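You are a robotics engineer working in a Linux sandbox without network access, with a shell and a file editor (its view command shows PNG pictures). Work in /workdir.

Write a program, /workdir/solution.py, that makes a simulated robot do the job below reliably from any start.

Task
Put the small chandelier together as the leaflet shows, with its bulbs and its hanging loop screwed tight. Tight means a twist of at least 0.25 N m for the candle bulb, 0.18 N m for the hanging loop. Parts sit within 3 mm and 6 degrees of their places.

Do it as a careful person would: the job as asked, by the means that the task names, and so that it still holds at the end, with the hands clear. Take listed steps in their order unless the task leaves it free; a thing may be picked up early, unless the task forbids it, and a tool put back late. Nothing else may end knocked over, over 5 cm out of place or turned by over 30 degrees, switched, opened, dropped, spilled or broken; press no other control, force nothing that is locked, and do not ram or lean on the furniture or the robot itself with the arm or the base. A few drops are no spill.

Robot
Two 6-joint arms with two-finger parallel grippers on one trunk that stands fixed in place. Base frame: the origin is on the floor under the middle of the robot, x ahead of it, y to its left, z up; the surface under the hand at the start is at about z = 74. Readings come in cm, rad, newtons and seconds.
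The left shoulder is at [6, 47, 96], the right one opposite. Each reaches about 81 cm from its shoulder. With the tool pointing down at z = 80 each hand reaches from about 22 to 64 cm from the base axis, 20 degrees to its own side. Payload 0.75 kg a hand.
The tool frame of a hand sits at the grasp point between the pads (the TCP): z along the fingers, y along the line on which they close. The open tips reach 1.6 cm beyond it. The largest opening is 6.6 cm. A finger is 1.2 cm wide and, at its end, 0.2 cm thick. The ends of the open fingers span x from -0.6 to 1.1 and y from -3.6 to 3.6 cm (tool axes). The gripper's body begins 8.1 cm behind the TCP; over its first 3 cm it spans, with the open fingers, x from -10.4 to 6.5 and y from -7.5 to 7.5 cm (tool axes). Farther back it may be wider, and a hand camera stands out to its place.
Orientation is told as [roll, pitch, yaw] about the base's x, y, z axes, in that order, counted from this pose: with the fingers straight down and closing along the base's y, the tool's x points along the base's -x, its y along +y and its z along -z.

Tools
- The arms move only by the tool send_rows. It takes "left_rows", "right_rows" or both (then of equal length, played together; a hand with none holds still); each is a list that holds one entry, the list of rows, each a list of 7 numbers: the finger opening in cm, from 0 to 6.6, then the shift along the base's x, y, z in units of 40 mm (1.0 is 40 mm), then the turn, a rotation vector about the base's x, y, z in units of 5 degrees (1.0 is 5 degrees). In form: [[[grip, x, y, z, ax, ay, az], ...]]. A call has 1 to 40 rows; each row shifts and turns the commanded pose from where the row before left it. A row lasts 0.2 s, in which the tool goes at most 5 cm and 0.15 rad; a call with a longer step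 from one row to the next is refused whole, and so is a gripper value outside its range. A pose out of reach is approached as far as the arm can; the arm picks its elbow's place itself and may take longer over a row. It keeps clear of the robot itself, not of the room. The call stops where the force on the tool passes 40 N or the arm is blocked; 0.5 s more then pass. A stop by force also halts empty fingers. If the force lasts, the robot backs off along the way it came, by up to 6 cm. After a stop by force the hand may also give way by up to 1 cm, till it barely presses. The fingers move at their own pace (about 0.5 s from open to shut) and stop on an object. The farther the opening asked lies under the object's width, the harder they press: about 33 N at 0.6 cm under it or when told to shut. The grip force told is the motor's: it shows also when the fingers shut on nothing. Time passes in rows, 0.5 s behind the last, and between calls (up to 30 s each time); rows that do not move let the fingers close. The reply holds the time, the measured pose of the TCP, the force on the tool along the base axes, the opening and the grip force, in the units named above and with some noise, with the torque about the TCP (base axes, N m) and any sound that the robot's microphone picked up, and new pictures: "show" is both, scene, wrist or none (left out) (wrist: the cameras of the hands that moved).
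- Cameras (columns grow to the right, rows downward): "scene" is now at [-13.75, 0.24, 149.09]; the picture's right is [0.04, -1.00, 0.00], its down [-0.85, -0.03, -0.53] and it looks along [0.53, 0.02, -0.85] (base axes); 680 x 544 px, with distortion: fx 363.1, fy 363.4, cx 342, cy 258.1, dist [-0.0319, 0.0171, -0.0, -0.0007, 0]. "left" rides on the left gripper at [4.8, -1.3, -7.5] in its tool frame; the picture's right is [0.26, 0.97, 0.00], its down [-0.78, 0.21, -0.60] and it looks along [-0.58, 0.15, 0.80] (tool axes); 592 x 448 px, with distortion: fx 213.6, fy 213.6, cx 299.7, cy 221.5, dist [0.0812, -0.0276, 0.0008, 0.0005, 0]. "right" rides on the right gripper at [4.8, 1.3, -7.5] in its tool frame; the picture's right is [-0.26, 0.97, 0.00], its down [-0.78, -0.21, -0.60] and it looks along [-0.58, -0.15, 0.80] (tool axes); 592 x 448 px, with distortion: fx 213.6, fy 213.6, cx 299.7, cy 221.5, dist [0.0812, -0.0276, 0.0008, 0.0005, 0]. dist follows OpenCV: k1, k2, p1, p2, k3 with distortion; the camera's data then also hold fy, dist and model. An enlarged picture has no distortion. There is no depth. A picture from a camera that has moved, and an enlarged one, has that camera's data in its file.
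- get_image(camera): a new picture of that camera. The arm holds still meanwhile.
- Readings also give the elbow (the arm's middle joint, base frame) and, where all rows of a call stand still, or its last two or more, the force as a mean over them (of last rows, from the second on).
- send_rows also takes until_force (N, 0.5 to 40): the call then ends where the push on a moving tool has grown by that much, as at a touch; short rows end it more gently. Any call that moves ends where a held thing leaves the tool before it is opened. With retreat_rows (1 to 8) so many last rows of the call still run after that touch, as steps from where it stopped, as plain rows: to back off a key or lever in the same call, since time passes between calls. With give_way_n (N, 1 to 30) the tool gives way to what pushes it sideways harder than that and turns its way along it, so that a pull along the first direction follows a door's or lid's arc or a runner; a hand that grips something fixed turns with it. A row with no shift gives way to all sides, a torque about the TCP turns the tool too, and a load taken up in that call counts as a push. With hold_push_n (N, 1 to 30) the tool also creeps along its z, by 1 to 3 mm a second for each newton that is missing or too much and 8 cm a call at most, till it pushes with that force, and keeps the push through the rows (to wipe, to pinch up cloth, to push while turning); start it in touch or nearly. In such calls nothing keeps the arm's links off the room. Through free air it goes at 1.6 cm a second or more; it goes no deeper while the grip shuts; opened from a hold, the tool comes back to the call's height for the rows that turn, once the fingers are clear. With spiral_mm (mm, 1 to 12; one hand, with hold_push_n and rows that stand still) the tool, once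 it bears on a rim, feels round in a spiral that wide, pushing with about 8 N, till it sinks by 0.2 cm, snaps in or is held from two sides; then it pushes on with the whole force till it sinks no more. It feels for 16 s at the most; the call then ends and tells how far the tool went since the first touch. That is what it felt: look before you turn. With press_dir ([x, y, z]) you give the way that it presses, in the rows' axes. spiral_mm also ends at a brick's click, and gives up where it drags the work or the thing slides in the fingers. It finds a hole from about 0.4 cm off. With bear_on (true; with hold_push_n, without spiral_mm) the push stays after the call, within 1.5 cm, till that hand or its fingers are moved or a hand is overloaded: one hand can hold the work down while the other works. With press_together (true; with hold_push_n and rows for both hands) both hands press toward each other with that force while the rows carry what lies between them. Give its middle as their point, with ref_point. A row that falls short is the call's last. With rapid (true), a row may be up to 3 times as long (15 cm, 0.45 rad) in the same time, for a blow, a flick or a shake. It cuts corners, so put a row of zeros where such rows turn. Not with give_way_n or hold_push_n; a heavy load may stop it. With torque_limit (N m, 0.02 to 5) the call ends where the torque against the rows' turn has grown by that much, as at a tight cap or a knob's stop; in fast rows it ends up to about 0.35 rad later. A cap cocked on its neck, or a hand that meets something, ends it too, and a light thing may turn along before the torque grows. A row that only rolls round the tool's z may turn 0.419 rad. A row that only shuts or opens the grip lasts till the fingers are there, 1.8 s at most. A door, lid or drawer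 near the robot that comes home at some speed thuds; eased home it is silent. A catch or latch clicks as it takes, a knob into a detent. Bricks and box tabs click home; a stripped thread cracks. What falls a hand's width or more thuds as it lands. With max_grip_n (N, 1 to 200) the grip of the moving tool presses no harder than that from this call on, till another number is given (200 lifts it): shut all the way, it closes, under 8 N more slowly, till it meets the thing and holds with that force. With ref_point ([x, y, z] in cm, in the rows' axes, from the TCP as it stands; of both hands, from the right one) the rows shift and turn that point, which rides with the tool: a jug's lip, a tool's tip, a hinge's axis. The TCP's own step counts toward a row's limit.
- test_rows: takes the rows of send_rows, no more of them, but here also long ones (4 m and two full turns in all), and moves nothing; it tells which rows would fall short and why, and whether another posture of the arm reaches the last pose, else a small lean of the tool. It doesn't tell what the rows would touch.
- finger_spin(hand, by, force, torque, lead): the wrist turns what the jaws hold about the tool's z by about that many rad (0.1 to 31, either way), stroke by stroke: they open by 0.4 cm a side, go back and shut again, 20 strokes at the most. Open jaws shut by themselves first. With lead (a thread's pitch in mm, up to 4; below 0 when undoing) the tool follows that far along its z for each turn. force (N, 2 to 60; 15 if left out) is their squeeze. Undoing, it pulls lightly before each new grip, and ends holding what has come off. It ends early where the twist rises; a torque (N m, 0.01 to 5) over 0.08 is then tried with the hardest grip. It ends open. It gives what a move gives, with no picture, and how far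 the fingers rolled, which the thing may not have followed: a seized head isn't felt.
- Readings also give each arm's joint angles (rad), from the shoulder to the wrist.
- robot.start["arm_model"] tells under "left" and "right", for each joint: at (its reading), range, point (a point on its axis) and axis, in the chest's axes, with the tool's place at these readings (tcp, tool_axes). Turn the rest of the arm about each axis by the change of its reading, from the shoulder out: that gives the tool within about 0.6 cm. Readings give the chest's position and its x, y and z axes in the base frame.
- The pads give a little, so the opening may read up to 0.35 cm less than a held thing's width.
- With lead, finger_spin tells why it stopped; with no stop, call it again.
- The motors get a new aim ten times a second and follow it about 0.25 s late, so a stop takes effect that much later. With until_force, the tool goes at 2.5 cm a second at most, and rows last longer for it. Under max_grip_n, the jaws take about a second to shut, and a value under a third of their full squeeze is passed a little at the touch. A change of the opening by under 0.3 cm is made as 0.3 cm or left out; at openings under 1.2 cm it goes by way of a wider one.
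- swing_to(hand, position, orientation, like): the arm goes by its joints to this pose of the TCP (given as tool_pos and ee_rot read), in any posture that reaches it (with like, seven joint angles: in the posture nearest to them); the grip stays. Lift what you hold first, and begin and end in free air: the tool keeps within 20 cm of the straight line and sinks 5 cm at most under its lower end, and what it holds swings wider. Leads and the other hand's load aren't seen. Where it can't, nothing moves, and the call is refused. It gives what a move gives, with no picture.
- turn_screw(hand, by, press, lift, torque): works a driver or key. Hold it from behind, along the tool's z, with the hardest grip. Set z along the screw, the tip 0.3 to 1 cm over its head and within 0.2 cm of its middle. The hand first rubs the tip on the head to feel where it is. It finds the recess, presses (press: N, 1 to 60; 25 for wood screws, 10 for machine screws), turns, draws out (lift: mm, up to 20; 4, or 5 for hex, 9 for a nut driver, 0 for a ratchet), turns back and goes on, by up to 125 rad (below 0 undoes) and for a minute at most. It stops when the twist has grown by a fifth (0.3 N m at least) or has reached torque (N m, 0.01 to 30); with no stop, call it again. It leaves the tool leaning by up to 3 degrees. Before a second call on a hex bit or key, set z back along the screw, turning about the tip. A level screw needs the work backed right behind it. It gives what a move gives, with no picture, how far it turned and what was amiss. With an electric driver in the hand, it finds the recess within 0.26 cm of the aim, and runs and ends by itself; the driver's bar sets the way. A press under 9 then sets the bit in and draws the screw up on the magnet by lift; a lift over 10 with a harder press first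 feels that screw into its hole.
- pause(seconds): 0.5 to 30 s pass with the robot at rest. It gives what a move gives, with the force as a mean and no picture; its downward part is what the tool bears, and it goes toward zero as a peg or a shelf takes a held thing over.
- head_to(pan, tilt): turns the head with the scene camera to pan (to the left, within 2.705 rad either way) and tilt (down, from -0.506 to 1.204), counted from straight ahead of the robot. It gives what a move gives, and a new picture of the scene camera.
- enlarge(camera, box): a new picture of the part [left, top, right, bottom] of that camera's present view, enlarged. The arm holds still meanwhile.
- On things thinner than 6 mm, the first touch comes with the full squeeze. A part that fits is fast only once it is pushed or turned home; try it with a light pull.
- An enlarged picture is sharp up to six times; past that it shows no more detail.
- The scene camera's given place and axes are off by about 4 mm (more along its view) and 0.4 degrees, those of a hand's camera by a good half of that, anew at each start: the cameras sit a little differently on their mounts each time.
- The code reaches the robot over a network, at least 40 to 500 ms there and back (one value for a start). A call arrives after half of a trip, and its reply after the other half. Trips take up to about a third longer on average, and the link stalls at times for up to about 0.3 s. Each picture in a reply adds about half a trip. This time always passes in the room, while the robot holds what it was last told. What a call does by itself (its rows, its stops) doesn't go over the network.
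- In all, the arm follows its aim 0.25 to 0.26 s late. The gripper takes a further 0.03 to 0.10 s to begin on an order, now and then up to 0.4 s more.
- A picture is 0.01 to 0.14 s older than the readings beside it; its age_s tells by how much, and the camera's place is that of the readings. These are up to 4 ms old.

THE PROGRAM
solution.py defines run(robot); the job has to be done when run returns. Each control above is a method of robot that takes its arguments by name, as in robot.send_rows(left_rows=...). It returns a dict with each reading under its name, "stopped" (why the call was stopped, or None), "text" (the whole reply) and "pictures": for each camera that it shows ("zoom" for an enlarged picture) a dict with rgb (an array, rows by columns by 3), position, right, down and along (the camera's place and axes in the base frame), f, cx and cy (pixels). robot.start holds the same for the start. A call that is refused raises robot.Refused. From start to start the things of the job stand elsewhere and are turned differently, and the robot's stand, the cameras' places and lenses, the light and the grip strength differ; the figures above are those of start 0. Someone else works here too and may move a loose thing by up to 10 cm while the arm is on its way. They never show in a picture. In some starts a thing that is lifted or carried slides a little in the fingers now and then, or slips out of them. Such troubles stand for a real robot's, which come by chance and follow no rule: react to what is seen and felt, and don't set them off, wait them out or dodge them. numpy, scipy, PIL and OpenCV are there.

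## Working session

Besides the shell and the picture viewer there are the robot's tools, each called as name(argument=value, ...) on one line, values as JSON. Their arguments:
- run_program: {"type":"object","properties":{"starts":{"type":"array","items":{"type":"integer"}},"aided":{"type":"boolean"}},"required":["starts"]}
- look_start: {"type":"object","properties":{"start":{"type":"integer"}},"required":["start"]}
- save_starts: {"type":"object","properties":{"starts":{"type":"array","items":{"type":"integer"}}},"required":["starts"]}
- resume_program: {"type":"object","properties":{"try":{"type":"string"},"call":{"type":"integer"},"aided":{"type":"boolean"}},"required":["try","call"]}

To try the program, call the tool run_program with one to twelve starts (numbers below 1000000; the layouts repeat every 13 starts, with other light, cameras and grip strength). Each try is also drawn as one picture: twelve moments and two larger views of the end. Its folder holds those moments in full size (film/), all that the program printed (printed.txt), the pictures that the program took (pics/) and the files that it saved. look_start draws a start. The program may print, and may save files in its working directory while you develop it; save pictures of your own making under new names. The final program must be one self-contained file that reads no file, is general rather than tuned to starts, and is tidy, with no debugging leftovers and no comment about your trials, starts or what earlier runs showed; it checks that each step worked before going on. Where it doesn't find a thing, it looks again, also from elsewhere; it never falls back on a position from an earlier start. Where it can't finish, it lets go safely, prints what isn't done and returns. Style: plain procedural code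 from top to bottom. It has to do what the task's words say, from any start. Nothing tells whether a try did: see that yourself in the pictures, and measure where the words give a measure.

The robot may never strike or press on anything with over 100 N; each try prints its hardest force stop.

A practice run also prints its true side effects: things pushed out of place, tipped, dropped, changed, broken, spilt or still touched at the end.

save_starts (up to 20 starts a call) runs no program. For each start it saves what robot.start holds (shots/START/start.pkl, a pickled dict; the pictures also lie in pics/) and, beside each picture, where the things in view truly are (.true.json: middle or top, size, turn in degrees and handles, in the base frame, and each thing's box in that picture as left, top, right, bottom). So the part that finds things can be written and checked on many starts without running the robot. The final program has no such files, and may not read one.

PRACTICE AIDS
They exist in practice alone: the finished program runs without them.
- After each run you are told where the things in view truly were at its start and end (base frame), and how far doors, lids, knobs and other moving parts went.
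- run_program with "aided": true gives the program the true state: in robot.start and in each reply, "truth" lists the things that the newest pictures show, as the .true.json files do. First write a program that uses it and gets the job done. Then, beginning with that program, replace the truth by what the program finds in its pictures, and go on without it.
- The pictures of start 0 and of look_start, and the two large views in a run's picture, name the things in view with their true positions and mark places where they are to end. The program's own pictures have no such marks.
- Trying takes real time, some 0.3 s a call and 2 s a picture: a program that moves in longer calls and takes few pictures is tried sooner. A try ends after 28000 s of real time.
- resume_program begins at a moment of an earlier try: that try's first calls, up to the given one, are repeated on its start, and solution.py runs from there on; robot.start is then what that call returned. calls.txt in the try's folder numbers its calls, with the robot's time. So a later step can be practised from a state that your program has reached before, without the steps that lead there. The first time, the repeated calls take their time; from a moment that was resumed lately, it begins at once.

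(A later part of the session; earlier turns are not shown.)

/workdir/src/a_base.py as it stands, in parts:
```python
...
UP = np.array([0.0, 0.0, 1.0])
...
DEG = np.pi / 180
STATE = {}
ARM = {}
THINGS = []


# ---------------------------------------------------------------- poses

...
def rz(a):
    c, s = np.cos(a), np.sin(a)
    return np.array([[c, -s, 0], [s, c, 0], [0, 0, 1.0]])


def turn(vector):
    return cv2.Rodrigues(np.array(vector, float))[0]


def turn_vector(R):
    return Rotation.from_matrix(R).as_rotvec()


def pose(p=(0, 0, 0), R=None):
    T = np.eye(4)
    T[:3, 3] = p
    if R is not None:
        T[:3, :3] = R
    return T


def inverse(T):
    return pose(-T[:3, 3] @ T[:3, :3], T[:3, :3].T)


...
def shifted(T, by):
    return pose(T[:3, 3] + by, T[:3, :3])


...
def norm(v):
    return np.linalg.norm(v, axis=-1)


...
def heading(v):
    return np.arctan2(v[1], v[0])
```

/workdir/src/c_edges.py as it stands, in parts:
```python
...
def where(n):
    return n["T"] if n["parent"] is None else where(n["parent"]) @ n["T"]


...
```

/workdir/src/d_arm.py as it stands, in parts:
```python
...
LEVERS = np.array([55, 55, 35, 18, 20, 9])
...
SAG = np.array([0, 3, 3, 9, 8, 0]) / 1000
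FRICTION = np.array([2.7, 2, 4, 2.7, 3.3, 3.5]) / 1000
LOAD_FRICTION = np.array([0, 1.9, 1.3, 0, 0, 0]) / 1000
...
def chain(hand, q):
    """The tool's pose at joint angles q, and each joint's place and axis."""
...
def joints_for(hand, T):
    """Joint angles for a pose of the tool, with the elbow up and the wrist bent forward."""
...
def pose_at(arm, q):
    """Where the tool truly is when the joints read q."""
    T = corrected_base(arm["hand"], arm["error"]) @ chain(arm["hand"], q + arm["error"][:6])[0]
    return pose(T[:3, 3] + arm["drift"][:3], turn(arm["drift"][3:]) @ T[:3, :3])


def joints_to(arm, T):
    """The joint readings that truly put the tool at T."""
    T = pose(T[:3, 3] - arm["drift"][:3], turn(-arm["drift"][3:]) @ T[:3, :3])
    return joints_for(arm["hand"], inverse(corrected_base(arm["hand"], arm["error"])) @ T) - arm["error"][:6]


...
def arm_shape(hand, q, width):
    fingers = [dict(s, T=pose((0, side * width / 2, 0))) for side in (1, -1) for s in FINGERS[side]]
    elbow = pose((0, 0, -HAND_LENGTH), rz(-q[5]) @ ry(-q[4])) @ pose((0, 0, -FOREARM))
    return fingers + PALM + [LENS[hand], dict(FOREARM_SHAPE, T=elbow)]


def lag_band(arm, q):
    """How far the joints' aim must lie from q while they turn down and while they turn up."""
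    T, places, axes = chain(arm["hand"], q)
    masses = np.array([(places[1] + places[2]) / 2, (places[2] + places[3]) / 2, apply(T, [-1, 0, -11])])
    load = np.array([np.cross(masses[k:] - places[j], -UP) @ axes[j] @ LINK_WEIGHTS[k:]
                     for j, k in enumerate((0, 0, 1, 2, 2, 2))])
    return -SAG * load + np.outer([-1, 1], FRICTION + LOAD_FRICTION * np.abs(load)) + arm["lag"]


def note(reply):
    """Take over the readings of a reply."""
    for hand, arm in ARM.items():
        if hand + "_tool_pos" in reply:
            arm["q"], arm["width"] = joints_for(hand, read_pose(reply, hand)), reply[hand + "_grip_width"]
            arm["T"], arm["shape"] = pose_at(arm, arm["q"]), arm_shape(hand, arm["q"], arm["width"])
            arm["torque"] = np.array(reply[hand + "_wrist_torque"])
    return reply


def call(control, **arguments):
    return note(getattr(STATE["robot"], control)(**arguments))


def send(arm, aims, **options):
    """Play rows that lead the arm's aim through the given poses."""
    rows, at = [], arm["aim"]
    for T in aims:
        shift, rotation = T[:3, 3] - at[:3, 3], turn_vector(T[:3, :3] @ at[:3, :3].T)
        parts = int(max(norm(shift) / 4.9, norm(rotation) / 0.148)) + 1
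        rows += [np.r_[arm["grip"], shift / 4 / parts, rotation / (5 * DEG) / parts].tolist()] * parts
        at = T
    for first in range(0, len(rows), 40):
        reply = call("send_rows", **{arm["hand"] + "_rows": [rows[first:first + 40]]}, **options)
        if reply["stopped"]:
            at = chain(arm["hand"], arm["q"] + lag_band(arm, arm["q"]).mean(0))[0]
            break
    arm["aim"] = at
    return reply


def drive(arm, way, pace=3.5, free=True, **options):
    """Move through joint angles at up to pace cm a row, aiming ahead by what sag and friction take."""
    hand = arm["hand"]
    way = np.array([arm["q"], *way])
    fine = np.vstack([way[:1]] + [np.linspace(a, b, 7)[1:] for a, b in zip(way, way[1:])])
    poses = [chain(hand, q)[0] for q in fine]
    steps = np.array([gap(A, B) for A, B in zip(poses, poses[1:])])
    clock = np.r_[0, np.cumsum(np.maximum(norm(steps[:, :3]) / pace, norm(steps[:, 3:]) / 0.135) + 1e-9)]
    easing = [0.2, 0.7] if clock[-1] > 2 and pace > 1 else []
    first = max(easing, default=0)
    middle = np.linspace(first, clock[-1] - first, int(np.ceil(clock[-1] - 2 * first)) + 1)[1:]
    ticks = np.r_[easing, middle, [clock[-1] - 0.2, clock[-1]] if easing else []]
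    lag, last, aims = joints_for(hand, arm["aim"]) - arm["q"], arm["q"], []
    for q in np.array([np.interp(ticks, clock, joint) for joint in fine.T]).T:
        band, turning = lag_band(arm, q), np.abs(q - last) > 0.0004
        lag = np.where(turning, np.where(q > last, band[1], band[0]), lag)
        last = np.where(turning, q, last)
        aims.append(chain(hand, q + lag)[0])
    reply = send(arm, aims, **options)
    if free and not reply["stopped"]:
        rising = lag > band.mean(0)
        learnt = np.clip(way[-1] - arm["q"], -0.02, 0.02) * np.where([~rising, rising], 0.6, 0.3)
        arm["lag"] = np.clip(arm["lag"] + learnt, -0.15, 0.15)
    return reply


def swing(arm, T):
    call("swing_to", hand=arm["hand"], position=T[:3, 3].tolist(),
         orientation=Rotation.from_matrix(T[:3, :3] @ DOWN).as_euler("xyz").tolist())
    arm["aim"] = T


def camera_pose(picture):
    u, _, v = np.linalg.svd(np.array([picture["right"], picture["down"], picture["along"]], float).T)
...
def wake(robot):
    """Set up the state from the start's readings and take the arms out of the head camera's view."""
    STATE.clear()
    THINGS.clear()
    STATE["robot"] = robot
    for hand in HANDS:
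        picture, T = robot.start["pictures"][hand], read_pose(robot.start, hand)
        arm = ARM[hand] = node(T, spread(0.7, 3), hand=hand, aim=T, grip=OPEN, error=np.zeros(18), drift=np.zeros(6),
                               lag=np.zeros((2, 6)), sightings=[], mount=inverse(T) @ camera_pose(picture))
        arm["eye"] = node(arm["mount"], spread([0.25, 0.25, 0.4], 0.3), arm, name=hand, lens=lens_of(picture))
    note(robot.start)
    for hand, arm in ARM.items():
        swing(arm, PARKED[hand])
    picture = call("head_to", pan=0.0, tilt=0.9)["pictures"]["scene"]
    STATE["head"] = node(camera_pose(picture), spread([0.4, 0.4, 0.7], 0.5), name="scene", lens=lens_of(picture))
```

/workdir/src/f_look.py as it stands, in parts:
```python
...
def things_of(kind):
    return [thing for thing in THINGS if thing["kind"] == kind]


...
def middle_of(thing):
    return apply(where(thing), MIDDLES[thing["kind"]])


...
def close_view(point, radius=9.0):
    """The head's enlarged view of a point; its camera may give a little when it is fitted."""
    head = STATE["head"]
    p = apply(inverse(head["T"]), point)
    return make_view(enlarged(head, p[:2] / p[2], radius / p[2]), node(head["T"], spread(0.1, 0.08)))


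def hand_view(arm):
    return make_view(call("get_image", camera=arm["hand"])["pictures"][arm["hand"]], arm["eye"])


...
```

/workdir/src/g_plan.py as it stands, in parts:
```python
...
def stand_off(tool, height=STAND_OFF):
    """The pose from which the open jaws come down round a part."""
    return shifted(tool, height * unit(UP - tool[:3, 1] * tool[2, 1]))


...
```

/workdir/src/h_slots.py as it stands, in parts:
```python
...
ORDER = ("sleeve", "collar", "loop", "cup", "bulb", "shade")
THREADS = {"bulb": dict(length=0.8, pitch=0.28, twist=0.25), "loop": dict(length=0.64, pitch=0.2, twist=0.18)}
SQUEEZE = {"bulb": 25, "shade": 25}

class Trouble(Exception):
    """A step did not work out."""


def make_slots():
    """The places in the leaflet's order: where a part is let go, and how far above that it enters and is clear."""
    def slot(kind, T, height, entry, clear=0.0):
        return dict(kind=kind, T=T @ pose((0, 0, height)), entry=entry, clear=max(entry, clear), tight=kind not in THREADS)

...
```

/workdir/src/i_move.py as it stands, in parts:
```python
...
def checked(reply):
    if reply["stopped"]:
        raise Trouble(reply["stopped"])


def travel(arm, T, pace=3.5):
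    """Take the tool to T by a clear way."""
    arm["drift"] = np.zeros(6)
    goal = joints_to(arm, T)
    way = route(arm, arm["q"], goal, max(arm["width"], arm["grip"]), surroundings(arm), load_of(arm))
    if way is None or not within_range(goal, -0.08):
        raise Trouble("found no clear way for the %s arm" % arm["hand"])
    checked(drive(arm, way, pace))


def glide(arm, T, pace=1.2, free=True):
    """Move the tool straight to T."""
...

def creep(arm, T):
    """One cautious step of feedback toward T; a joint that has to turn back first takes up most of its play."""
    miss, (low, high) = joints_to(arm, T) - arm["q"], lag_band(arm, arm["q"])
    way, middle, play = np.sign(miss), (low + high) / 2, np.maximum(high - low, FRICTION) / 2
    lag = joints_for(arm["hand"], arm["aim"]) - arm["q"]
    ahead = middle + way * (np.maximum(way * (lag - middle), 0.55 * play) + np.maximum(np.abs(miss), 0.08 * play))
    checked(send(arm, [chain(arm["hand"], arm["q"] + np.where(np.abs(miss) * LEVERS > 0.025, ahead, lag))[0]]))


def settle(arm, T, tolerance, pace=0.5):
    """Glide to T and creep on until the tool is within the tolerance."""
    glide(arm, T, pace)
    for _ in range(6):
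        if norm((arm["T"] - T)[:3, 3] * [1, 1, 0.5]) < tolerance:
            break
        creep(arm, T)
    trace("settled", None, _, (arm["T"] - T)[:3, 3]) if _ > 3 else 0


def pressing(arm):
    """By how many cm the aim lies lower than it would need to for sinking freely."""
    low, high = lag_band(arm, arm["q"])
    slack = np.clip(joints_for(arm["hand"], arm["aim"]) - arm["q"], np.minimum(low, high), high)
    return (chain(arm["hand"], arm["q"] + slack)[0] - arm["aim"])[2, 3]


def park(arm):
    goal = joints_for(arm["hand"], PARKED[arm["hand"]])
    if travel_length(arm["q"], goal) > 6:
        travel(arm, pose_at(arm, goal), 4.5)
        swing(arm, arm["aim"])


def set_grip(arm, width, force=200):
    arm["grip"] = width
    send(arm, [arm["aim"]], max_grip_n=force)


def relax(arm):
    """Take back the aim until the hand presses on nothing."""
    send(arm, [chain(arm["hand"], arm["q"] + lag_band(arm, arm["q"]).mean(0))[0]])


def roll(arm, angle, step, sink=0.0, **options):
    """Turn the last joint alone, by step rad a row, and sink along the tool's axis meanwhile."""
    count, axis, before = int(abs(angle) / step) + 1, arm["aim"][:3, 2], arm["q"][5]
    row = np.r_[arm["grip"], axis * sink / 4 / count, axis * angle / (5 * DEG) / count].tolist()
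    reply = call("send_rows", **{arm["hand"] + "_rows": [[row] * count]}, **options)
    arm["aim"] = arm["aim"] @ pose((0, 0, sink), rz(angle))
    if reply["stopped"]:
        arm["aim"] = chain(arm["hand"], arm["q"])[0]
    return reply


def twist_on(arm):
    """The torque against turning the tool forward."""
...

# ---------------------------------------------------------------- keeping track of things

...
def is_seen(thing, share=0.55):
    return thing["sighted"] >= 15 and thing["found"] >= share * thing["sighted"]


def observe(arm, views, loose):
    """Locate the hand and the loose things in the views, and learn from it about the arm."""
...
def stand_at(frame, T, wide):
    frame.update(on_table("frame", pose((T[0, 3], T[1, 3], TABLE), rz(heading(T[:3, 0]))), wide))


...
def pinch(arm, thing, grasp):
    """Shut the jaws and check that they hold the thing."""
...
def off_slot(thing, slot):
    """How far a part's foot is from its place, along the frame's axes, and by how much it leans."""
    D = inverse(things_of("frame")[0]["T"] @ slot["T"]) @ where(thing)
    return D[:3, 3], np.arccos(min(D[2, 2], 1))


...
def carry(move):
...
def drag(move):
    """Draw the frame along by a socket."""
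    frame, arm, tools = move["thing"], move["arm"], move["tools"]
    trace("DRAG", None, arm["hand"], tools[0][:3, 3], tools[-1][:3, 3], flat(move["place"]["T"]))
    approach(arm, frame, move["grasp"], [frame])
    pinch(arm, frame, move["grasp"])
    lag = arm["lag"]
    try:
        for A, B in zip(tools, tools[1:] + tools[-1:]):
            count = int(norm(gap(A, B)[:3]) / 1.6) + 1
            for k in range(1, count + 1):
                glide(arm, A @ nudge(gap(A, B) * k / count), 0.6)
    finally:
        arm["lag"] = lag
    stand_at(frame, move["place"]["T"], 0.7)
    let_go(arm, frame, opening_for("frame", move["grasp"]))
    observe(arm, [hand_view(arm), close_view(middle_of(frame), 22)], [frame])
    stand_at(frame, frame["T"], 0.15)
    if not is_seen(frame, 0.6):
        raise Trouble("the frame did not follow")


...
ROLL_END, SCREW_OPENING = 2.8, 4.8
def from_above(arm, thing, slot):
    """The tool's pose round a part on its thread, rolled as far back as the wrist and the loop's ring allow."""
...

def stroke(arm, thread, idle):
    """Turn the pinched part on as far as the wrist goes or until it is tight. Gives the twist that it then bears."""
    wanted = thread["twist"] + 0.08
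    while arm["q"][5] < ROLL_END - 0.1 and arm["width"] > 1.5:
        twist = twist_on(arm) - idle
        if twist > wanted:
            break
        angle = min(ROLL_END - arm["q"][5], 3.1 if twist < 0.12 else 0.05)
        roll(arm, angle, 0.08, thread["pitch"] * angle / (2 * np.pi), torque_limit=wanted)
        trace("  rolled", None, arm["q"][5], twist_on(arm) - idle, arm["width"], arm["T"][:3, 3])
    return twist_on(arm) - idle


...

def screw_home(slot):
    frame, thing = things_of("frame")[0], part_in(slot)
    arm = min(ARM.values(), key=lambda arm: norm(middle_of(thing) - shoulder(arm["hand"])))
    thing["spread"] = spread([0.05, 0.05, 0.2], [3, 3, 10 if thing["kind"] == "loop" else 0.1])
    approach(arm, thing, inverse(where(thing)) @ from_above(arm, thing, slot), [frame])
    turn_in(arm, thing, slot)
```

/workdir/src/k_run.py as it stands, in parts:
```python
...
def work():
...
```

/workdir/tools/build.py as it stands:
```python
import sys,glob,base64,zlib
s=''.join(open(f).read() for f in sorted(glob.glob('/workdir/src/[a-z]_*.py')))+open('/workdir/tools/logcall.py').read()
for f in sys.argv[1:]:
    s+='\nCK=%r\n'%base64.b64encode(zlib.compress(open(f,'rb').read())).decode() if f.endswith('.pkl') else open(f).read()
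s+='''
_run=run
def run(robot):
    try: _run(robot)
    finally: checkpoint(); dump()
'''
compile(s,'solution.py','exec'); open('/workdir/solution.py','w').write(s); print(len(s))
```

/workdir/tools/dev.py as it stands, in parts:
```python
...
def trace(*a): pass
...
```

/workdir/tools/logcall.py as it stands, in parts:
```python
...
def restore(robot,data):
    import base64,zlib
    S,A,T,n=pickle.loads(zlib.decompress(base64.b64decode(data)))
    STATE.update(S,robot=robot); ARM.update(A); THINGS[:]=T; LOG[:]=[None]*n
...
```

```bash
cd /workdir
grep -n "lag" src/*.py | grep -v "^src/d_arm\|^src/i_move"
python - <<'E'
import re
p='/workdir/src/d_arm.py'; s=open(p).read()
s=s.replace('''    """How far the joints' aim must lie from q while they turn down and while they turn up."""''','''    """How far the joints' aim must lie from q to bear their load, and how much farther to turn them."""''')
s=s.replace('''    return -SAG * load + np.outer([-1, 1], FRICTION + LOAD_FRICTION * np.abs(load)) + arm["lag"]
''','''    return arm["lag"] - SAG * load, arm["rub"] * (FRICTION + LOAD_FRICTION * np.abs(load))


def at_ease(arm):
    """The aim with which the hand stays where it is and presses on nothing."""
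    return chain(arm["hand"], arm["q"] + lag_band(arm, arm["q"])[0])[0]
''')
a=s.index('def send('); b=s.index('def drive(')
s=s[:a]+'''def play_rows(arm, rows, aim, **options):
    for first in range(0, len(rows), 40):
        reply = call("send_rows", **{arm["hand"] + "_rows": [rows[first:first + 40]]}, **options)
        if reply["stopped"]:
            break
    arm["aim"], arm["adrift"] = (at_ease(arm), True) if reply["stopped"] else (aim, arm["adrift"])
    return reply


def send(arm, aims, **options):
    """Play rows that lead the arm's aim through the given poses."""
    rows, at = [], arm["aim"]
    for T in aims:
        step = np.r_[(T - at)[:3, 3] / 4, turn_vector(T[:3, :3] @ at[:3, :3].T) / (5 * DEG)]
        parts = int(max(norm(step[:3]) / 1.2, norm(step[3:]) / 1.69)) + 1
        step = np.round(step / parts, 2)
        rows += [[float(arm["grip"]), *step.tolist()]] * parts
        at = pose(at[:3, 3] + 4 * parts * step[:3], turn(5 * DEG * parts * step[3:]) @ at[:3, :3])
    return play_rows(arm, rows, at, **options)


'''+s[b:]
a=s.index('    lag, last, aims = '); b=s.index('def swing(')
s=s[:a]+'''    lag, last, sense, aims = joints_for(hand, arm["aim"]) - arm["q"], arm["q"], np.zeros(6), []
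    for q in np.array([np.interp(ticks, clock, joint) for joint in fine.T]).T:
        (middle, play), turning = lag_band(arm, q), np.abs(q - last) * LEVERS > 0.04
        sense, last = np.where(turning, np.sign(q - last), sense), np.where(turning, q, last)
        lag = np.where(turning, middle + sense * play, lag)
        aims.append(chain(hand, q + lag)[0])
    reply = send(arm, aims, **options)
    if free and not reply["stopped"]:
        miss = np.clip(way[-1] - arm["q"], -0.015, 0.015)
        arm["lag"] = np.clip(arm["lag"] + 0.3 * miss, -0.05, 0.05)
        arm["rub"] = np.clip(arm["rub"] + 0.15 * sense * miss / play, 0.3, 3)
    return reply


'''+s[b:]
s=s.replace('''    arm["aim"] = T


def camera_pose''','''    arm["aim"], arm["adrift"] = T, False


def camera_pose''')
s=s.replace("lag=np.zeros((2, 6)),","lag=np.zeros(6), rub=np.ones(6),")
open(p,'w').write(s)

p='/workdir/src/i_move.py'; s=open(p).read()
a=s.index('def creep('); b=s.index('def park(')
s=s[:a]+'''def creep(arm, T):
    """One cautious step of feedback toward T; a joint that has to turn back first takes up most of its play."""
    miss, (middle, play) = joints_to(arm, T) - arm["q"], lag_band(arm, arm["q"])
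    sense, lag = np.sign(miss), joints_for(arm["hand"], arm["aim"]) - arm["q"] - middle
    push = np.maximum(sense * lag + np.maximum(0.7 * np.abs(miss), 0.1 * play), 0.6 * play + np.abs(miss))
    lag = np.where(np.abs(miss) * LEVERS > 0.03, sense * push, lag)
    lag = np.clip(lag, -play - 1.0 / LEVERS, play + 1.0 / LEVERS)
    checked(send(arm, [chain(arm["hand"], arm["q"] + middle + lag)[0]]))


def settle(arm, T, tolerance, pace=0.5):
    """Glide to T and creep on until the tool is within the tolerance."""
    glide(arm, T, pace)
    for _ in range(7):
        if norm((arm["T"] - T)[:3, 3] * [1, 1, 0.5]) < tolerance:
            break
        creep(arm, T)
    trace("settled", None, _, (arm["T"] - T)[:3, 3]) if _ > 3 else 0
    if norm((arm["T"] - T)[:3, 3]) > 0.6:
        raise Trouble("the %s hand is held up" % arm["hand"])


def pressing(arm):
    """By how many cm the aim lies lower than it would need to for sinking freely."""
    middle, play = lag_band(arm, arm["q"])
    slack = np.clip(joints_for(arm["hand"], arm["aim"]) - arm["q"], middle - play, middle + play)
    return (chain(arm["hand"], arm["q"] + slack)[0] - arm["aim"])[2, 3]


'''+s[b:]
s=s.replace('''    checked(drive(arm, way, pace))


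def glide''','''    if arm["adrift"]:
        swing(arm, arm["aim"])
    checked(drive(arm, way, pace))


def glide''')
a=s.index('def relax('); b=s.index('# ---------------------------------------------------------------- keeping track')
s=s[:a]+'''def relax(arm):
    send(arm, [at_ease(arm)])


def roll(arm, angle, step, **options):
    """Turn the last joint alone, by step rad a row."""
    count = int(abs(angle) / step) + 1
    row = np.r_[arm["grip"], 0, 0, 0, arm["aim"][:3, 2] * angle / (5 * DEG) / count].tolist()
    return play_rows(arm, [row] * count, arm["aim"] @ pose(R=rz(angle)), **options)


def twist_on(arm):
    """The torque against turning the tool forward, as a mean of some readings."""
    return -np.mean([call("pause", seconds=0.5)[arm["hand"] + "_wrist_torque"] for _ in range(3)], 0) @ arm["aim"][:3, 2]


'''+s[b:]
s=s.replace('''    lag = arm["lag"]
    try:''','''    learnt = dict(lag=arm["lag"], rub=arm["rub"])
    try:''').replace('''        arm["lag"] = lag
    stand_at''','''        arm.update(learnt)
    stand_at''')
a=s.index('def stroke('); b=s.index('def screw_home(')
s=s[:a]+'''def stroke(arm, free_run, wanted):
    """Turn the pinched part on as far as the wrist goes, slowly once its free run is over. Tells whether it got tight."""
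    brisk_until, twist, feeling = min(arm["q"][5] + free_run, ROLL_END), 0.0, 0
    for _ in range(30):
        if feeling > 0 or twist > 0.1:
            reply = roll(arm, np.clip((wanted - twist) / 7, 0.012, 0.04), 0.02)
        elif arm["q"][5] < brisk_until - 0.2:
            reply = roll(arm, brisk_until - arm["q"][5], 0.14, torque_limit=0.12)
        else:
            reply = roll(arm, ROLL_END - arm["q"][5], 0.025, torque_limit=0.12)
        twist, feeling = twist_on(arm) - arm["idle"], 4 if reply["stopped"] else feeling - 1
        trace("  rolled", None, arm["q"][5], twist, arm["width"], arm["T"][:3, 3])
        if twist > wanted or arm["q"][5] > ROLL_END - 0.1:
            break
    return twist > wanted


def turn_in(arm, thing, slot):
    """Screw a part in stroke by stroke, beginning with the jaws round it, until it is down and tight."""
    frame, kind = things_of("frame")[0], thing["kind"]
    thread = THREADS[kind]
    for _ in range(18):
        if thing["parent"] is not arm:
            pinch(arm, thing, inverse(where(thing)) @ arm["T"])
            glide(arm, shifted(arm["T"], -0.4 * UP), free=False)
        before, start = inverse(frame["T"] @ slot["T"]) @ where(thing), arm["q"][5]
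        tight = stroke(arm, (thread["length"] + before[2, 3]) / thread["lead"] - 3, thread["twist"] + 0.08)
        turned = arm["q"][5] - start
        depth = min(-before[2, 3] + thread["lead"] * turned, thread["length"])
        thing.update(parent=frame, T=slot["T"] @ pose((0, 0, -depth), rz(heading(before[:3, 0]) - turned)),
                     spread=spread([0.03, 0.03, 0.2], [1, 1, 15 if kind == "loop" else 0.1]))
        relax(arm)
        set_grip(arm, SCREW_OPENING)
        stand_at(frame, frame["T"], 0.3)
        observe(arm, [hand_view(arm), close_view(middle_of(thing), 12)], [frame, thing])
        depth = -off_slot(thing, slot)[0][2]
        trace("STROKE", None, kind, turned, depth, tight, arm["idle"], arm["lag"] * 1000 * DEG ** np.array([0, 0, 0, 1, 1, 1]))
        if not is_seen(thing, 0.5):
            raise Trouble("the %s has come off its thread" % kind)
        if tight and depth > thread["length"] - 0.25:
            slot["tight"], thing["shaky"] = True, False
            return glide(arm, stand_off(arm["T"]), free=False)
        tool = from_above(arm, thing, slot)
        roll(arm, joints_to(arm, tool)[5] - arm["q"][5], 0.4)
        arm["idle"] = (arm["idle"] + abs(twist_on(arm))) / 2
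        settle(arm, tool, 0.1)
    raise Trouble("the %s does not get tight" % kind)


'''+s[b:]
open(p,'w').write(s)
p='/workdir/src/d_arm.py'; s=open(p).read()
s=s.replace("rub=np.ones(6),","rub=np.ones(6), idle=0.05,").replace('''            arm["torque"] = np.array(reply[hand + "_wrist_torque"])\n''','')
open(p,'w').write(s)
p='/workdir/src/h_slots.py'; s=open(p).read()
s=s.replace('dict(length=0.8, pitch=0.28, twist=0.25), "loop": dict(length=0.64, pitch=0.2, twist=0.18)','dict(length=0.8, lead=0.045, twist=0.25), "loop": dict(length=0.61, lead=0.024, twist=0.18)')
open(p,'w').write(s)
E
cat > tmp/res.py <<'E'
MAX_TROUBLES=0
def run(robot):
    restore(robot,CK)
    for s,n in zip(STATE['slots'],make_slots()): s.update(n,tight=s['tight'])
    for a in ARM.values():
        if 'rub' not in a: a.update(lag=np.zeros(6),rub=np.ones(6),idle=0.05,adrift=True)
    work()
E
grep -n "torque\"" src/*.py; cat src/f_look.py | sed -n 1,146p
```

```text
src/e_find.py:18:        rgb = rgb + weight[:, None] * cv2.warpAffine(np.asarray(p["rgb"], np.uint8), M, tuple(size.tolist()), flags=cv2.INTER_CUBIC)
src/i_move.py:86:    return -np.mean([call("pause", seconds=0.5)[arm["hand"] + "_wrist_torque"] for _ in range(3)], 0) @ arm["aim"][:3, 2]


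# ---------------------------------------------------------------- looking, and learning the arms' errors

ERROR_SPREAD = np.r_[[0.035] * 6, [0.8] * 3, [0.013] * 3, 0.25, 0.25, 0.4, [0.005] * 3]
MODEL_NOISE = np.diag(np.r_[[0.06] * 3, [0.002] * 3] ** 2)
SURVEY_JOINTS = np.array([[.45, -.05, 1.85, 0, 1.3, -.5], [.8, .1, 1.65, .5, .95, .7], [.85, .6, .85, -.1, 1.55, 1.9],
                          [.6, .6, .8, -.35, 1.35, -1.3]])


def things_of(kind):
    return [thing for thing in THINGS if thing["kind"] == kind]


def everything():
    return THINGS + list(ARM.values())


def landmarks():
    return [thing for thing in THINGS if thing["kind"] != "leaflet"]


def middle_of(thing):
    return apply(where(thing), MIDDLES[thing["kind"]])


def enlarged(eye, middle, half):
    """An enlarged picture about a direction, given like its half width as a tangent."""
    f, centre, size = eye["lens"]
    half = size * np.clip(half * f / size[0], 1 / 12, 0.49)
    middle = np.clip(np.array(middle) * f + centre, half, size - half)
    return call("enlarge", camera=eye["name"], box=np.r_[middle - half, middle + half].round(1).tolist())["pictures"]["zoom"]


def close_view(point, radius=9.0):
    """The head's enlarged view of a point; its camera may give a little when it is fitted."""
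    head = STATE["head"]
    p = apply(inverse(head["T"]), point)
    return make_view(enlarged(head, p[:2] / p[2], radius / p[2]), node(head["T"], spread(0.1, 0.08)))


def hand_view(arm):
    return make_view(call("get_image", camera=arm["hand"])["pictures"][arm["hand"]], arm["eye"])


def overview():
    return mosaic([enlarged(STATE["head"], (x, 0), 0.36) for x in (-0.5, 0, 0.5)], STATE["head"])


def learn_errors(arm):
    """Fit the arm's joint offsets, stand and camera mount to all poses at which its camera was located."""
    def misses(z):
        trial = dict(hand=arm["hand"], error=z * ERROR_SPREAD, drift=np.zeros(6))
        mount = arm["mount"] @ nudge(trial["error"][12:])
        return np.concatenate([z / 2] + [weight @ gap(seen, mount if q is None else pose_at(trial, q) @ mount) / 2
                                         for q, seen, weight in arm["sightings"]])

    solved = least_squares(misses, arm["error"] / ERROR_SPREAD, loss="soft_l1", max_nfev=12)
    arm["error"], arm["drift"] = solved.x * ERROR_SPREAD, np.zeros(6)
    arm["eye"]["T"], arm["T"] = arm["mount"] @ nudge(arm["error"][12:]), pose_at(arm, arm["q"])


def add_sighting(arm, q, view, things, hiding):
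    """Locate the view's camera by the things alone and keep that as evidence on the arm's errors."""
    eye = node(where(view["eye"]), spread(1.0, 3))
    covariance = fit([eye], [dict(view, eye=eye)], things, hiding, reaches=(3, 2))
    if sum(thing["found"] for thing in things) > max(60, 0.5 * sum(thing["sighted"] for thing in things)):
        arm["sightings"].append((q, eye["T"], np.linalg.inv(np.linalg.cholesky(2 * covariance + MODEL_NOISE))))


def sight_fingers(arm):
    """Locate a hand's camera on its mount by the open fingertips."""
    eye = arm["eye"]
    view = make_view(enlarged(eye, (0, 0), 0.7), eye)
    search(eye, [view], [arm], [arm])
    covariance = fit([eye], [view], [arm], [arm], [arm["mount"]])
    if arm["found"] > 0.5 * arm["sighted"]:
        arm["sightings"].append((None, eye["T"], np.linalg.inv(np.linalg.cholesky(2 * covariance + MODEL_NOISE / 30))))


def family_of(thing):
    return [other for other in THINGS if among(thing, lineage(other))]


def refit(thing, views, starts):
    """Fit a thing, with all that is on it, from each of several poses and keep what the views agree with best."""
    family, rated = family_of(thing), []
    for T in [thing["T"], *starts]:
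        for searching in (False, True):
            thing["T"] = T
            if thing.get("level"):
                thing["spread"] = on_table(thing["kind"], T, 0.6)["spread"]
            if searching:
                search(thing, views, family, everything(), 800)
            fit([thing], views, family, everything(), [T], (4, 2) if searching else (8, 4, 2))
            rated.append((sum(2 * t["found"] - t["sighted"] for t in family) * (1 if len(rated) < 2 else 0.97), thing["T"]))
    thing["T"] = max(rated, key=lambda entry: entry[0])[1]
    if thing.get("level"):
        thing["spread"] = on_table(thing["kind"], thing["T"])["spread"]


def settle_pose(thing, views):
    """Of the ways in which a lying thing may rest at its place, keep the one that the views agree with best."""
    rests = [pose(R=rz(heading(thing["T"][:3, 2]) + flip)) @ T for T in RESTS[thing["kind"]] for flip in (0, np.pi)]
    refit(thing, views, [shifted(T, (middle_of(thing) - apply(T, MIDDLES[thing["kind"]])) * [1, 1, 0]) for T in rests])


def survey():
    """Find all things and calibrate the head's camera and both arms against them."""
    head = STATE["head"]
    given, head["spread"] = head["T"], spread([0.01, 0.01, 0.6], [0.4, 0.4, 0.01], head["T"])
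    views, stands = [overview()], []
    for kind, count in COUNTS.items():
        THINGS.extend(find(views[0], kind, count, everything()))
        if kind in ("shade", "sleeve"):
            fit([head] + landmarks(), views, landmarks(), everything(), [given] + [t["T"] for t in landmarks()])
    for hand, arm in ARM.items():
        for q in SURVEY_JOINTS * [-SIDE[hand], 1, 1, -SIDE[hand], 1, -SIDE[hand]]:
            drive(arm, [q])
            stand = node(arm["T"], spread(0.5, 1.5) if arm["sightings"] else spread(1.0, 3.5), None, arm["shape"], q=arm["q"], arm=arm)
            view = dict(hand_view(arm), eye=node(arm["eye"]["T"], None, stand))
            search(stand, [view], landmarks(), THINGS + [stand], 4000)
            fit([stand], [view], landmarks(), THINGS + [stand], [arm["T"]])
            before = len(arm["sightings"])
            add_sighting(arm, arm["q"], view, landmarks(), THINGS + [stand])
            if len(arm["sightings"]) > before:
                views.append(dict(view, own=[stand]))
                stands.append(stand)
                learn_errors(arm)
        sight_fingers(arm)
        drive(arm, [joints_for(hand, PARKED[hand])])
    for kind, count in COUNTS.items():
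        for view in views[1:]:
            if len(things_of(kind)) < count:
                THINGS.extend(find(view, kind, count - len(things_of(kind)), THINGS + view["own"]))
    for thing in things_of("bulb") + things_of("loop"):
        settle_pose(thing, views)
    free = [head] + stands + landmarks()
    fit(free, views, landmarks(), everything(), [given] + [n["T"] for n in free[1:]], (4, 2, 2))
    fit(things_of("leaflet"), views, things_of("leaflet"), everything())
    for arm in ARM.values():
        arm["sightings"] = [entry for entry in arm["sightings"] if entry[0] is None]
        for stand, view in zip(stands, views[1:]):
            if stand["arm"] is arm:
                add_sighting(arm, stand["q"], view, landmarks(), THINGS + [stand])
        learn_errors(arm)
```

```bash
cd /workdir && python - <<'E'
p='/workdir/src/d_arm.py'; s=open(p).read()
s=s.replace('''            arm["T"], arm["shape"] = pose_at(arm, arm["q"]), arm_shape(hand, arm["q"], arm["width"])
''','''            arm["T"], arm["shape"] = pose_at(arm, arm["q"]), arm_shape(hand, arm["q"], arm["width"])
            arm["posture"] = [float(angle) for angle in reply[hand + "_joint angles"]]
''')
s=s.replace('''position=T[:3, 3].tolist(),
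''','''position=T[:3, 3].tolist(), like=arm["posture"],
''')
s=s.replace('''    return note(getattr(STATE["robot"], control)(**arguments))
''','''    try:
        return note(getattr(STATE["robot"], control)(**arguments))
    except STATE["robot"].Refused as refusal:
        raise Trouble("%s was refused: %s" % (control, refusal)) from None
''')
open(p,'w').write(s)
p='/workdir/src/h_slots.py'; s=open(p).read()
t='''class Trouble(Exception):
    """A step did not work out."""


'''
s=s.replace(t,''); open(p,'w').write(s)
p='/workdir/src/a_base.py'; s=open(p).read()
s=s.replace('''THINGS = []


''','''THINGS = []


'''+t); open(p,'w').write(s)
E
python tools/build.py runs/021_start2/ck0150.pkl tmp/res.py
```

```text
123779
```

resume_program(try="021_start2", call=150)

```text
start 2: the program crashed; ended at 270 s after 0 calls; force stops 0; side effects: none; picture: runs/024_start2/film.png
truly, at the start (base frame, cm): chandelier frame middle [39.4, 3.0, 81.9], turned -127.0 degrees; shade cup middle [61.3, 21.5, 74.8], turned 87.0 degrees; opal shade middle [74.3, 39.4, 78.9], turned 126.0 degrees; shade cup middle [43.4, 29.1, 74.8], turned 63.0 degrees; opal shade middle [56.2, 33.9, 78.9], turned 32.0 degrees; shade cup middle [62.9, 9.6, 74.8], turned -96.0 degrees; opal shade middle [36.8, 42.3, 78.9], turned -3.0 degrees; stem sleeve middle [37.9, -27.1, 78.0], turned -2.0 degrees; stem collar middle [56.4, -40.1, 75.0], turned 103.0 degrees; candle bulb middle [33.0, -19.1, 75.6], turned 84.0 degrees; candle bulb middle [62.8, -5.4, 75.6], turned 95.0 degrees; candle bulb middle [53.9, -28.6, 75.6], turned 58.0 degrees; hanging loop middle [39.7, -35.9, 74.9], turned -175.0 degrees; bulb block middle [48.5, -19.5, 75.1], turned 0.0 degrees
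truly, at the end (base frame, cm): chandelier frame middle [37.0, 0.4, 81.9], turned -148.0 degrees; shade cup middle [61.3, 21.5, 74.8], turned 87.0 degrees; opal shade middle [74.3, 39.4, 78.9], turned 126.0 degrees; shade cup middle [43.4, 29.1, 74.8], turned 63.0 degrees; opal shade middle [56.2, 33.9, 78.9], turned 32.0 degrees; shade cup middle [62.9, 9.6, 74.8], turned -96.0 degrees; opal shade middle [36.8, 42.3, 78.9], turned -3.0 degrees; stem sleeve middle [35.5, 2.9, 82.6], turned 154.0 degrees; stem collar middle [35.4, 3.0, 87.6], turned 163.0 degrees; candle bulb middle [33.1, -19.1, 75.6], turned 84.0 degrees; candle bulb middle [46.3, -51.7, 75.6], turned 95.0 degrees; candle bulb middle [53.9, -28.6, 75.6], turned 58.0 degrees; hanging loop middle [26.5, 16.4, 76.6], turned -57.0 degrees; bulb block middle [48.5, -19.5, 75.1], turned 0.0 degrees
#150 CARRY loop left [26.55 16.27 76.51] -> [35.37  2.65 89.27] lean -0.00 0.00
Traceback (most recent call last):
  File "solution.py", line 1998, in run
    try: _run(robot)
         ~~~~^^^^^^^
  File "solution.py", line 1994, in run
    work()
    ~~~~^^
  File "solution.py", line 1929, in work
    next_step()
    ~~~~~~~~~^^
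  File "solution.py", line 1887, in next_step
    return drag(move) if move["thing"] is frame else carry(move)
                                                     ~~~~~^^^^^^
  File "solution.py", line 1703, in carry
    approach(arm, thing, grasp, [thing])
    ~~~~~~~~^^^^^^^^^^^^^^^^^^^^^^^^^^^^
  File "solution.py", line 1553, in approach
    travel(arm, stand_off(planned))
    ~~~~~~^^^^^^^^^^^^^^^^^^^^^^^^^
  File "solution.py", line 1351, in travel
    swing(arm, arm["aim"])
    ~~~~~^^^^^^^^^^^^^^^^^
  File "solution.py", line 655, in swing
    call("swing_to", hand=arm["hand"], position=T[:3, 3].tolist(), like=arm["posture"],
                                                                        ~~~^^^^^^^^^^^
KeyError: 'posture'
```

```bash
cd /workdir && sed -i 's/    restore(robot,CK)/    restore(robot,CK); note(robot.start); print(robot.Refused)/' tmp/res.py && python tools/build.py runs/021_start2/ck0150.pkl tmp/res.py
```

```text
123820
```

resume_program(try="021_start2", call=150)

```text
start 2: the program ran to its end; ended at 1644 s after 907 calls; force stops 0; side effects: none; picture: runs/025_start2/film.png
truly, at the start (base frame, cm): chandelier frame middle [39.4, 3.0, 81.9], turned -127.0 degrees; shade cup middle [61.3, 21.5, 74.8], turned 87.0 degrees; opal shade middle [74.3, 39.4, 78.9], turned 126.0 degrees; shade cup middle [43.4, 29.1, 74.8], turned 63.0 degrees; opal shade middle [56.2, 33.9, 78.9], turned 32.0 degrees; shade cup middle [62.9, 9.6, 74.8], turned -96.0 degrees; opal shade middle [36.8, 42.3, 78.9], turned -3.0 degrees; stem sleeve middle [37.9, -27.1, 78.0], turned -2.0 degrees; stem collar middle [56.4, -40.1, 75.0], turned 103.0 degrees; candle bulb middle [33.0, -19.1, 75.6], turned 84.0 degrees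; candle bulb middle [62.8, -5.4, 75.6], turned 95.0 degrees; candle bulb middle [53.9, -28.6, 75.6], turned 58.0 degrees; hanging loop middle [39.7, -35.9, 74.9], turned -175.0 degrees; bulb block middle [48.5, -19.5, 75.1], turned 0.0 degrees
truly, at the end (base frame, cm): chandelier frame middle [36.9, 0.4, 81.9], turned -148.0 degrees; shade cup middle [40.9, 13.3, 79.4], turned -116.0 degrees; opal shade middle [23.6, 2.4, 83.9], turned 6.0 degrees; shade cup middle [41.6, -7.1, 79.4], turned -34.0 degrees; opal shade middle [41.0, 13.1, 83.9], turned -149.0 degrees; shade cup middle [23.6, 2.5, 79.4], turned 169.0 degrees; opal shade middle [41.4, -7.1, 83.9], turned 81.0 degrees; stem sleeve middle [35.4, 2.9, 82.6], turned 153.0 degrees; stem collar middle [35.4, 2.9, 87.6], turned 162.0 degrees; candle bulb middle [40.9, 13.3, 84.6], turned 94.0 degrees; candle bulb middle [23.6, 2.5, 84.6], turned 158.0 degrees; candle bulb middle [41.6, -7.2, 84.6], turned -163.0 degrees; hanging loop middle [35.4, 2.9, 91.2], turned 88.0 degrees
s  [0.07 -0.04 0.12|-0.2 -0.2 0.0] fr [0.00 -0.03 0.00|-0.2 0.0 0.0] bu [-0.01 -0.02 -0.25|-0.5 0.4 0.0] ['154/178', '89/101']
#966 STROKE bulb 1.95 1.05 True 0.02 [-2.98 3.64 -3.91|0.6 5.9 2.7]
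#967 CARRY shade left [36.91 42.35 78.9 ] -> [41.47 -7.43 78.84] lean 32.00 0.00
#970 obs  [-0.05 0.08 0.06|0.1 0.2 -0.1] sh [0.04 -0.08 0.00|0.0 -0.0 -0.0] ['115/115']
#973 pinched shade 5.64 [-0.08 0.00 0.09|0.2 0.2 0.1]
#977 obs  [0.20 -0.04 0.00|-0.0 -0.0 -0.0] sh [-0.00 -0.02 0.00|-0.2 0.1 0.0] fr [0.05 -0.10 0.01|-0.2 -0.0 -0.0] ['330/341', '86/102']
#981 obs  [0.12 -0.07 0.10|-0.2 -0.0 -0.1] sh [0.02 -0.04 0.00|-0.2 -0.2 0.1] fr [0.03 -0.04 0.00|-0.2 -0.1 0.1] ['283/292', '225/240']
#986   in 5 [-0.06  0.02 -0.42] -0.00
#987 down 0 [0.05 0.   0.2 ] 0.00 0.35
#993 obs  [0.12 -0.08 0.04|-0.1 -0.1 -0.0] sh [-0.03 0.10 -0.00|0.0 -0.1 -0.0] fr [0.02 0.03 0.00|0.1 -0.0 0.1] ['241/243', '249/277']
#993 RESULT shade [-0.01 -0.15  0.22] 0.03
#993 CARRY shade left [56.5  33.91 78.91] -> [40.95 13.   78.84] lean -0.00 0.00
#995 obs  [-0.23 0.11 0.11|-0.0 0.1 -0.2] sh [0.05 -0.00 0.00|0.0 -0.0 -0.0] ['152/154']
#998 pinched shade 5.64 [-0.02 0.02 0.06|-0.2 0.0 -0.1]
#1002 obs  [-0.02 0.03 -0.05|0.1 0.3 0.2] sh [0.01 0.01 0.01|-0.0 -0.2 0.0] fr [0.07 0.01 0.01|-0.1 -0.3 -0.1] ['360/379', '59/65']
#1006 obs  [-0.05 -0.03 0.12|-0.0 -0.0 0.2] sh [-0.04 -0.02 0.01|-0.1 0.3 0.0] fr [-0.09 0.08 0.01|-0.1 -0.2 -0.1] ['292/311', '180/198']
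#1017   in 11 [ 0.09 -0.11 -0.29] 0.00
#1019 down 1 [-0.02 -0.16  0.09] 0.01 0.42
#1025 obs  [-0.03 -0.07 0.05|-0.1 -0.1 0.1] sh [0.02 -0.04 0.07|-0.3 -0.1 0.0] fr [0.05 -0.01 0.00|0.0 -0.0 0.0] ['345/354', '236/253']
#1025 RESULT shade [-0.04 -0.13  0.16] 0.11
#1025 CARRY shade left [74.78 39.49 78.91] -> [23.57  2.29 78.76] lean 41.00 0.00
#1027 obs  [-0.01 -0.03 0.18|-0.0 -0.1 -0.0] sh [-0.28 -0.13 0.00|0.0 -0.0 -0.0] ['115/115']
#1030 pinched shade 5.71 [-0.18 -0.04 0.09|-0.0 -0.1 0.4]
#1034 obs  [0.05 0.08 0.11|0.1 -0.2 -0.0] sh [0.05 -0.01 0.00|0.1 -0.5 2.0] fr [-0.12 -0.06 0.01|-0.0 -0.0 0.1] ['436/449', '104/128']
#1038 obs  [0.03 -0.06 0.19|0.0 -0.1 -0.0] sh [0.00 -0.01 -0.01|-0.1 -0.0 -2.3] fr [-0.06 -0.08 0.01|0.0 -0.0 -0.0] ['375/397', '119/146']
#1047   in 9 [-0.02 -0.01 -0.4 ] -0.02
#1049 down 1 [-0.    0.16  0.09] 0.01 0.39
#1055 obs  [0.04 -0.05 0.20|0.1 -0.0 -0.1] sh [-0.07 -0.02 0.05|0.1 0.5 -0.0] fr [0.04 -0.00 0.01|-0.0 -0.1 0.0] ['309/317', '159/196']
#1055 RESULT shade [-0.    0.06  0.14] 0.25
The chandelier is together.
```

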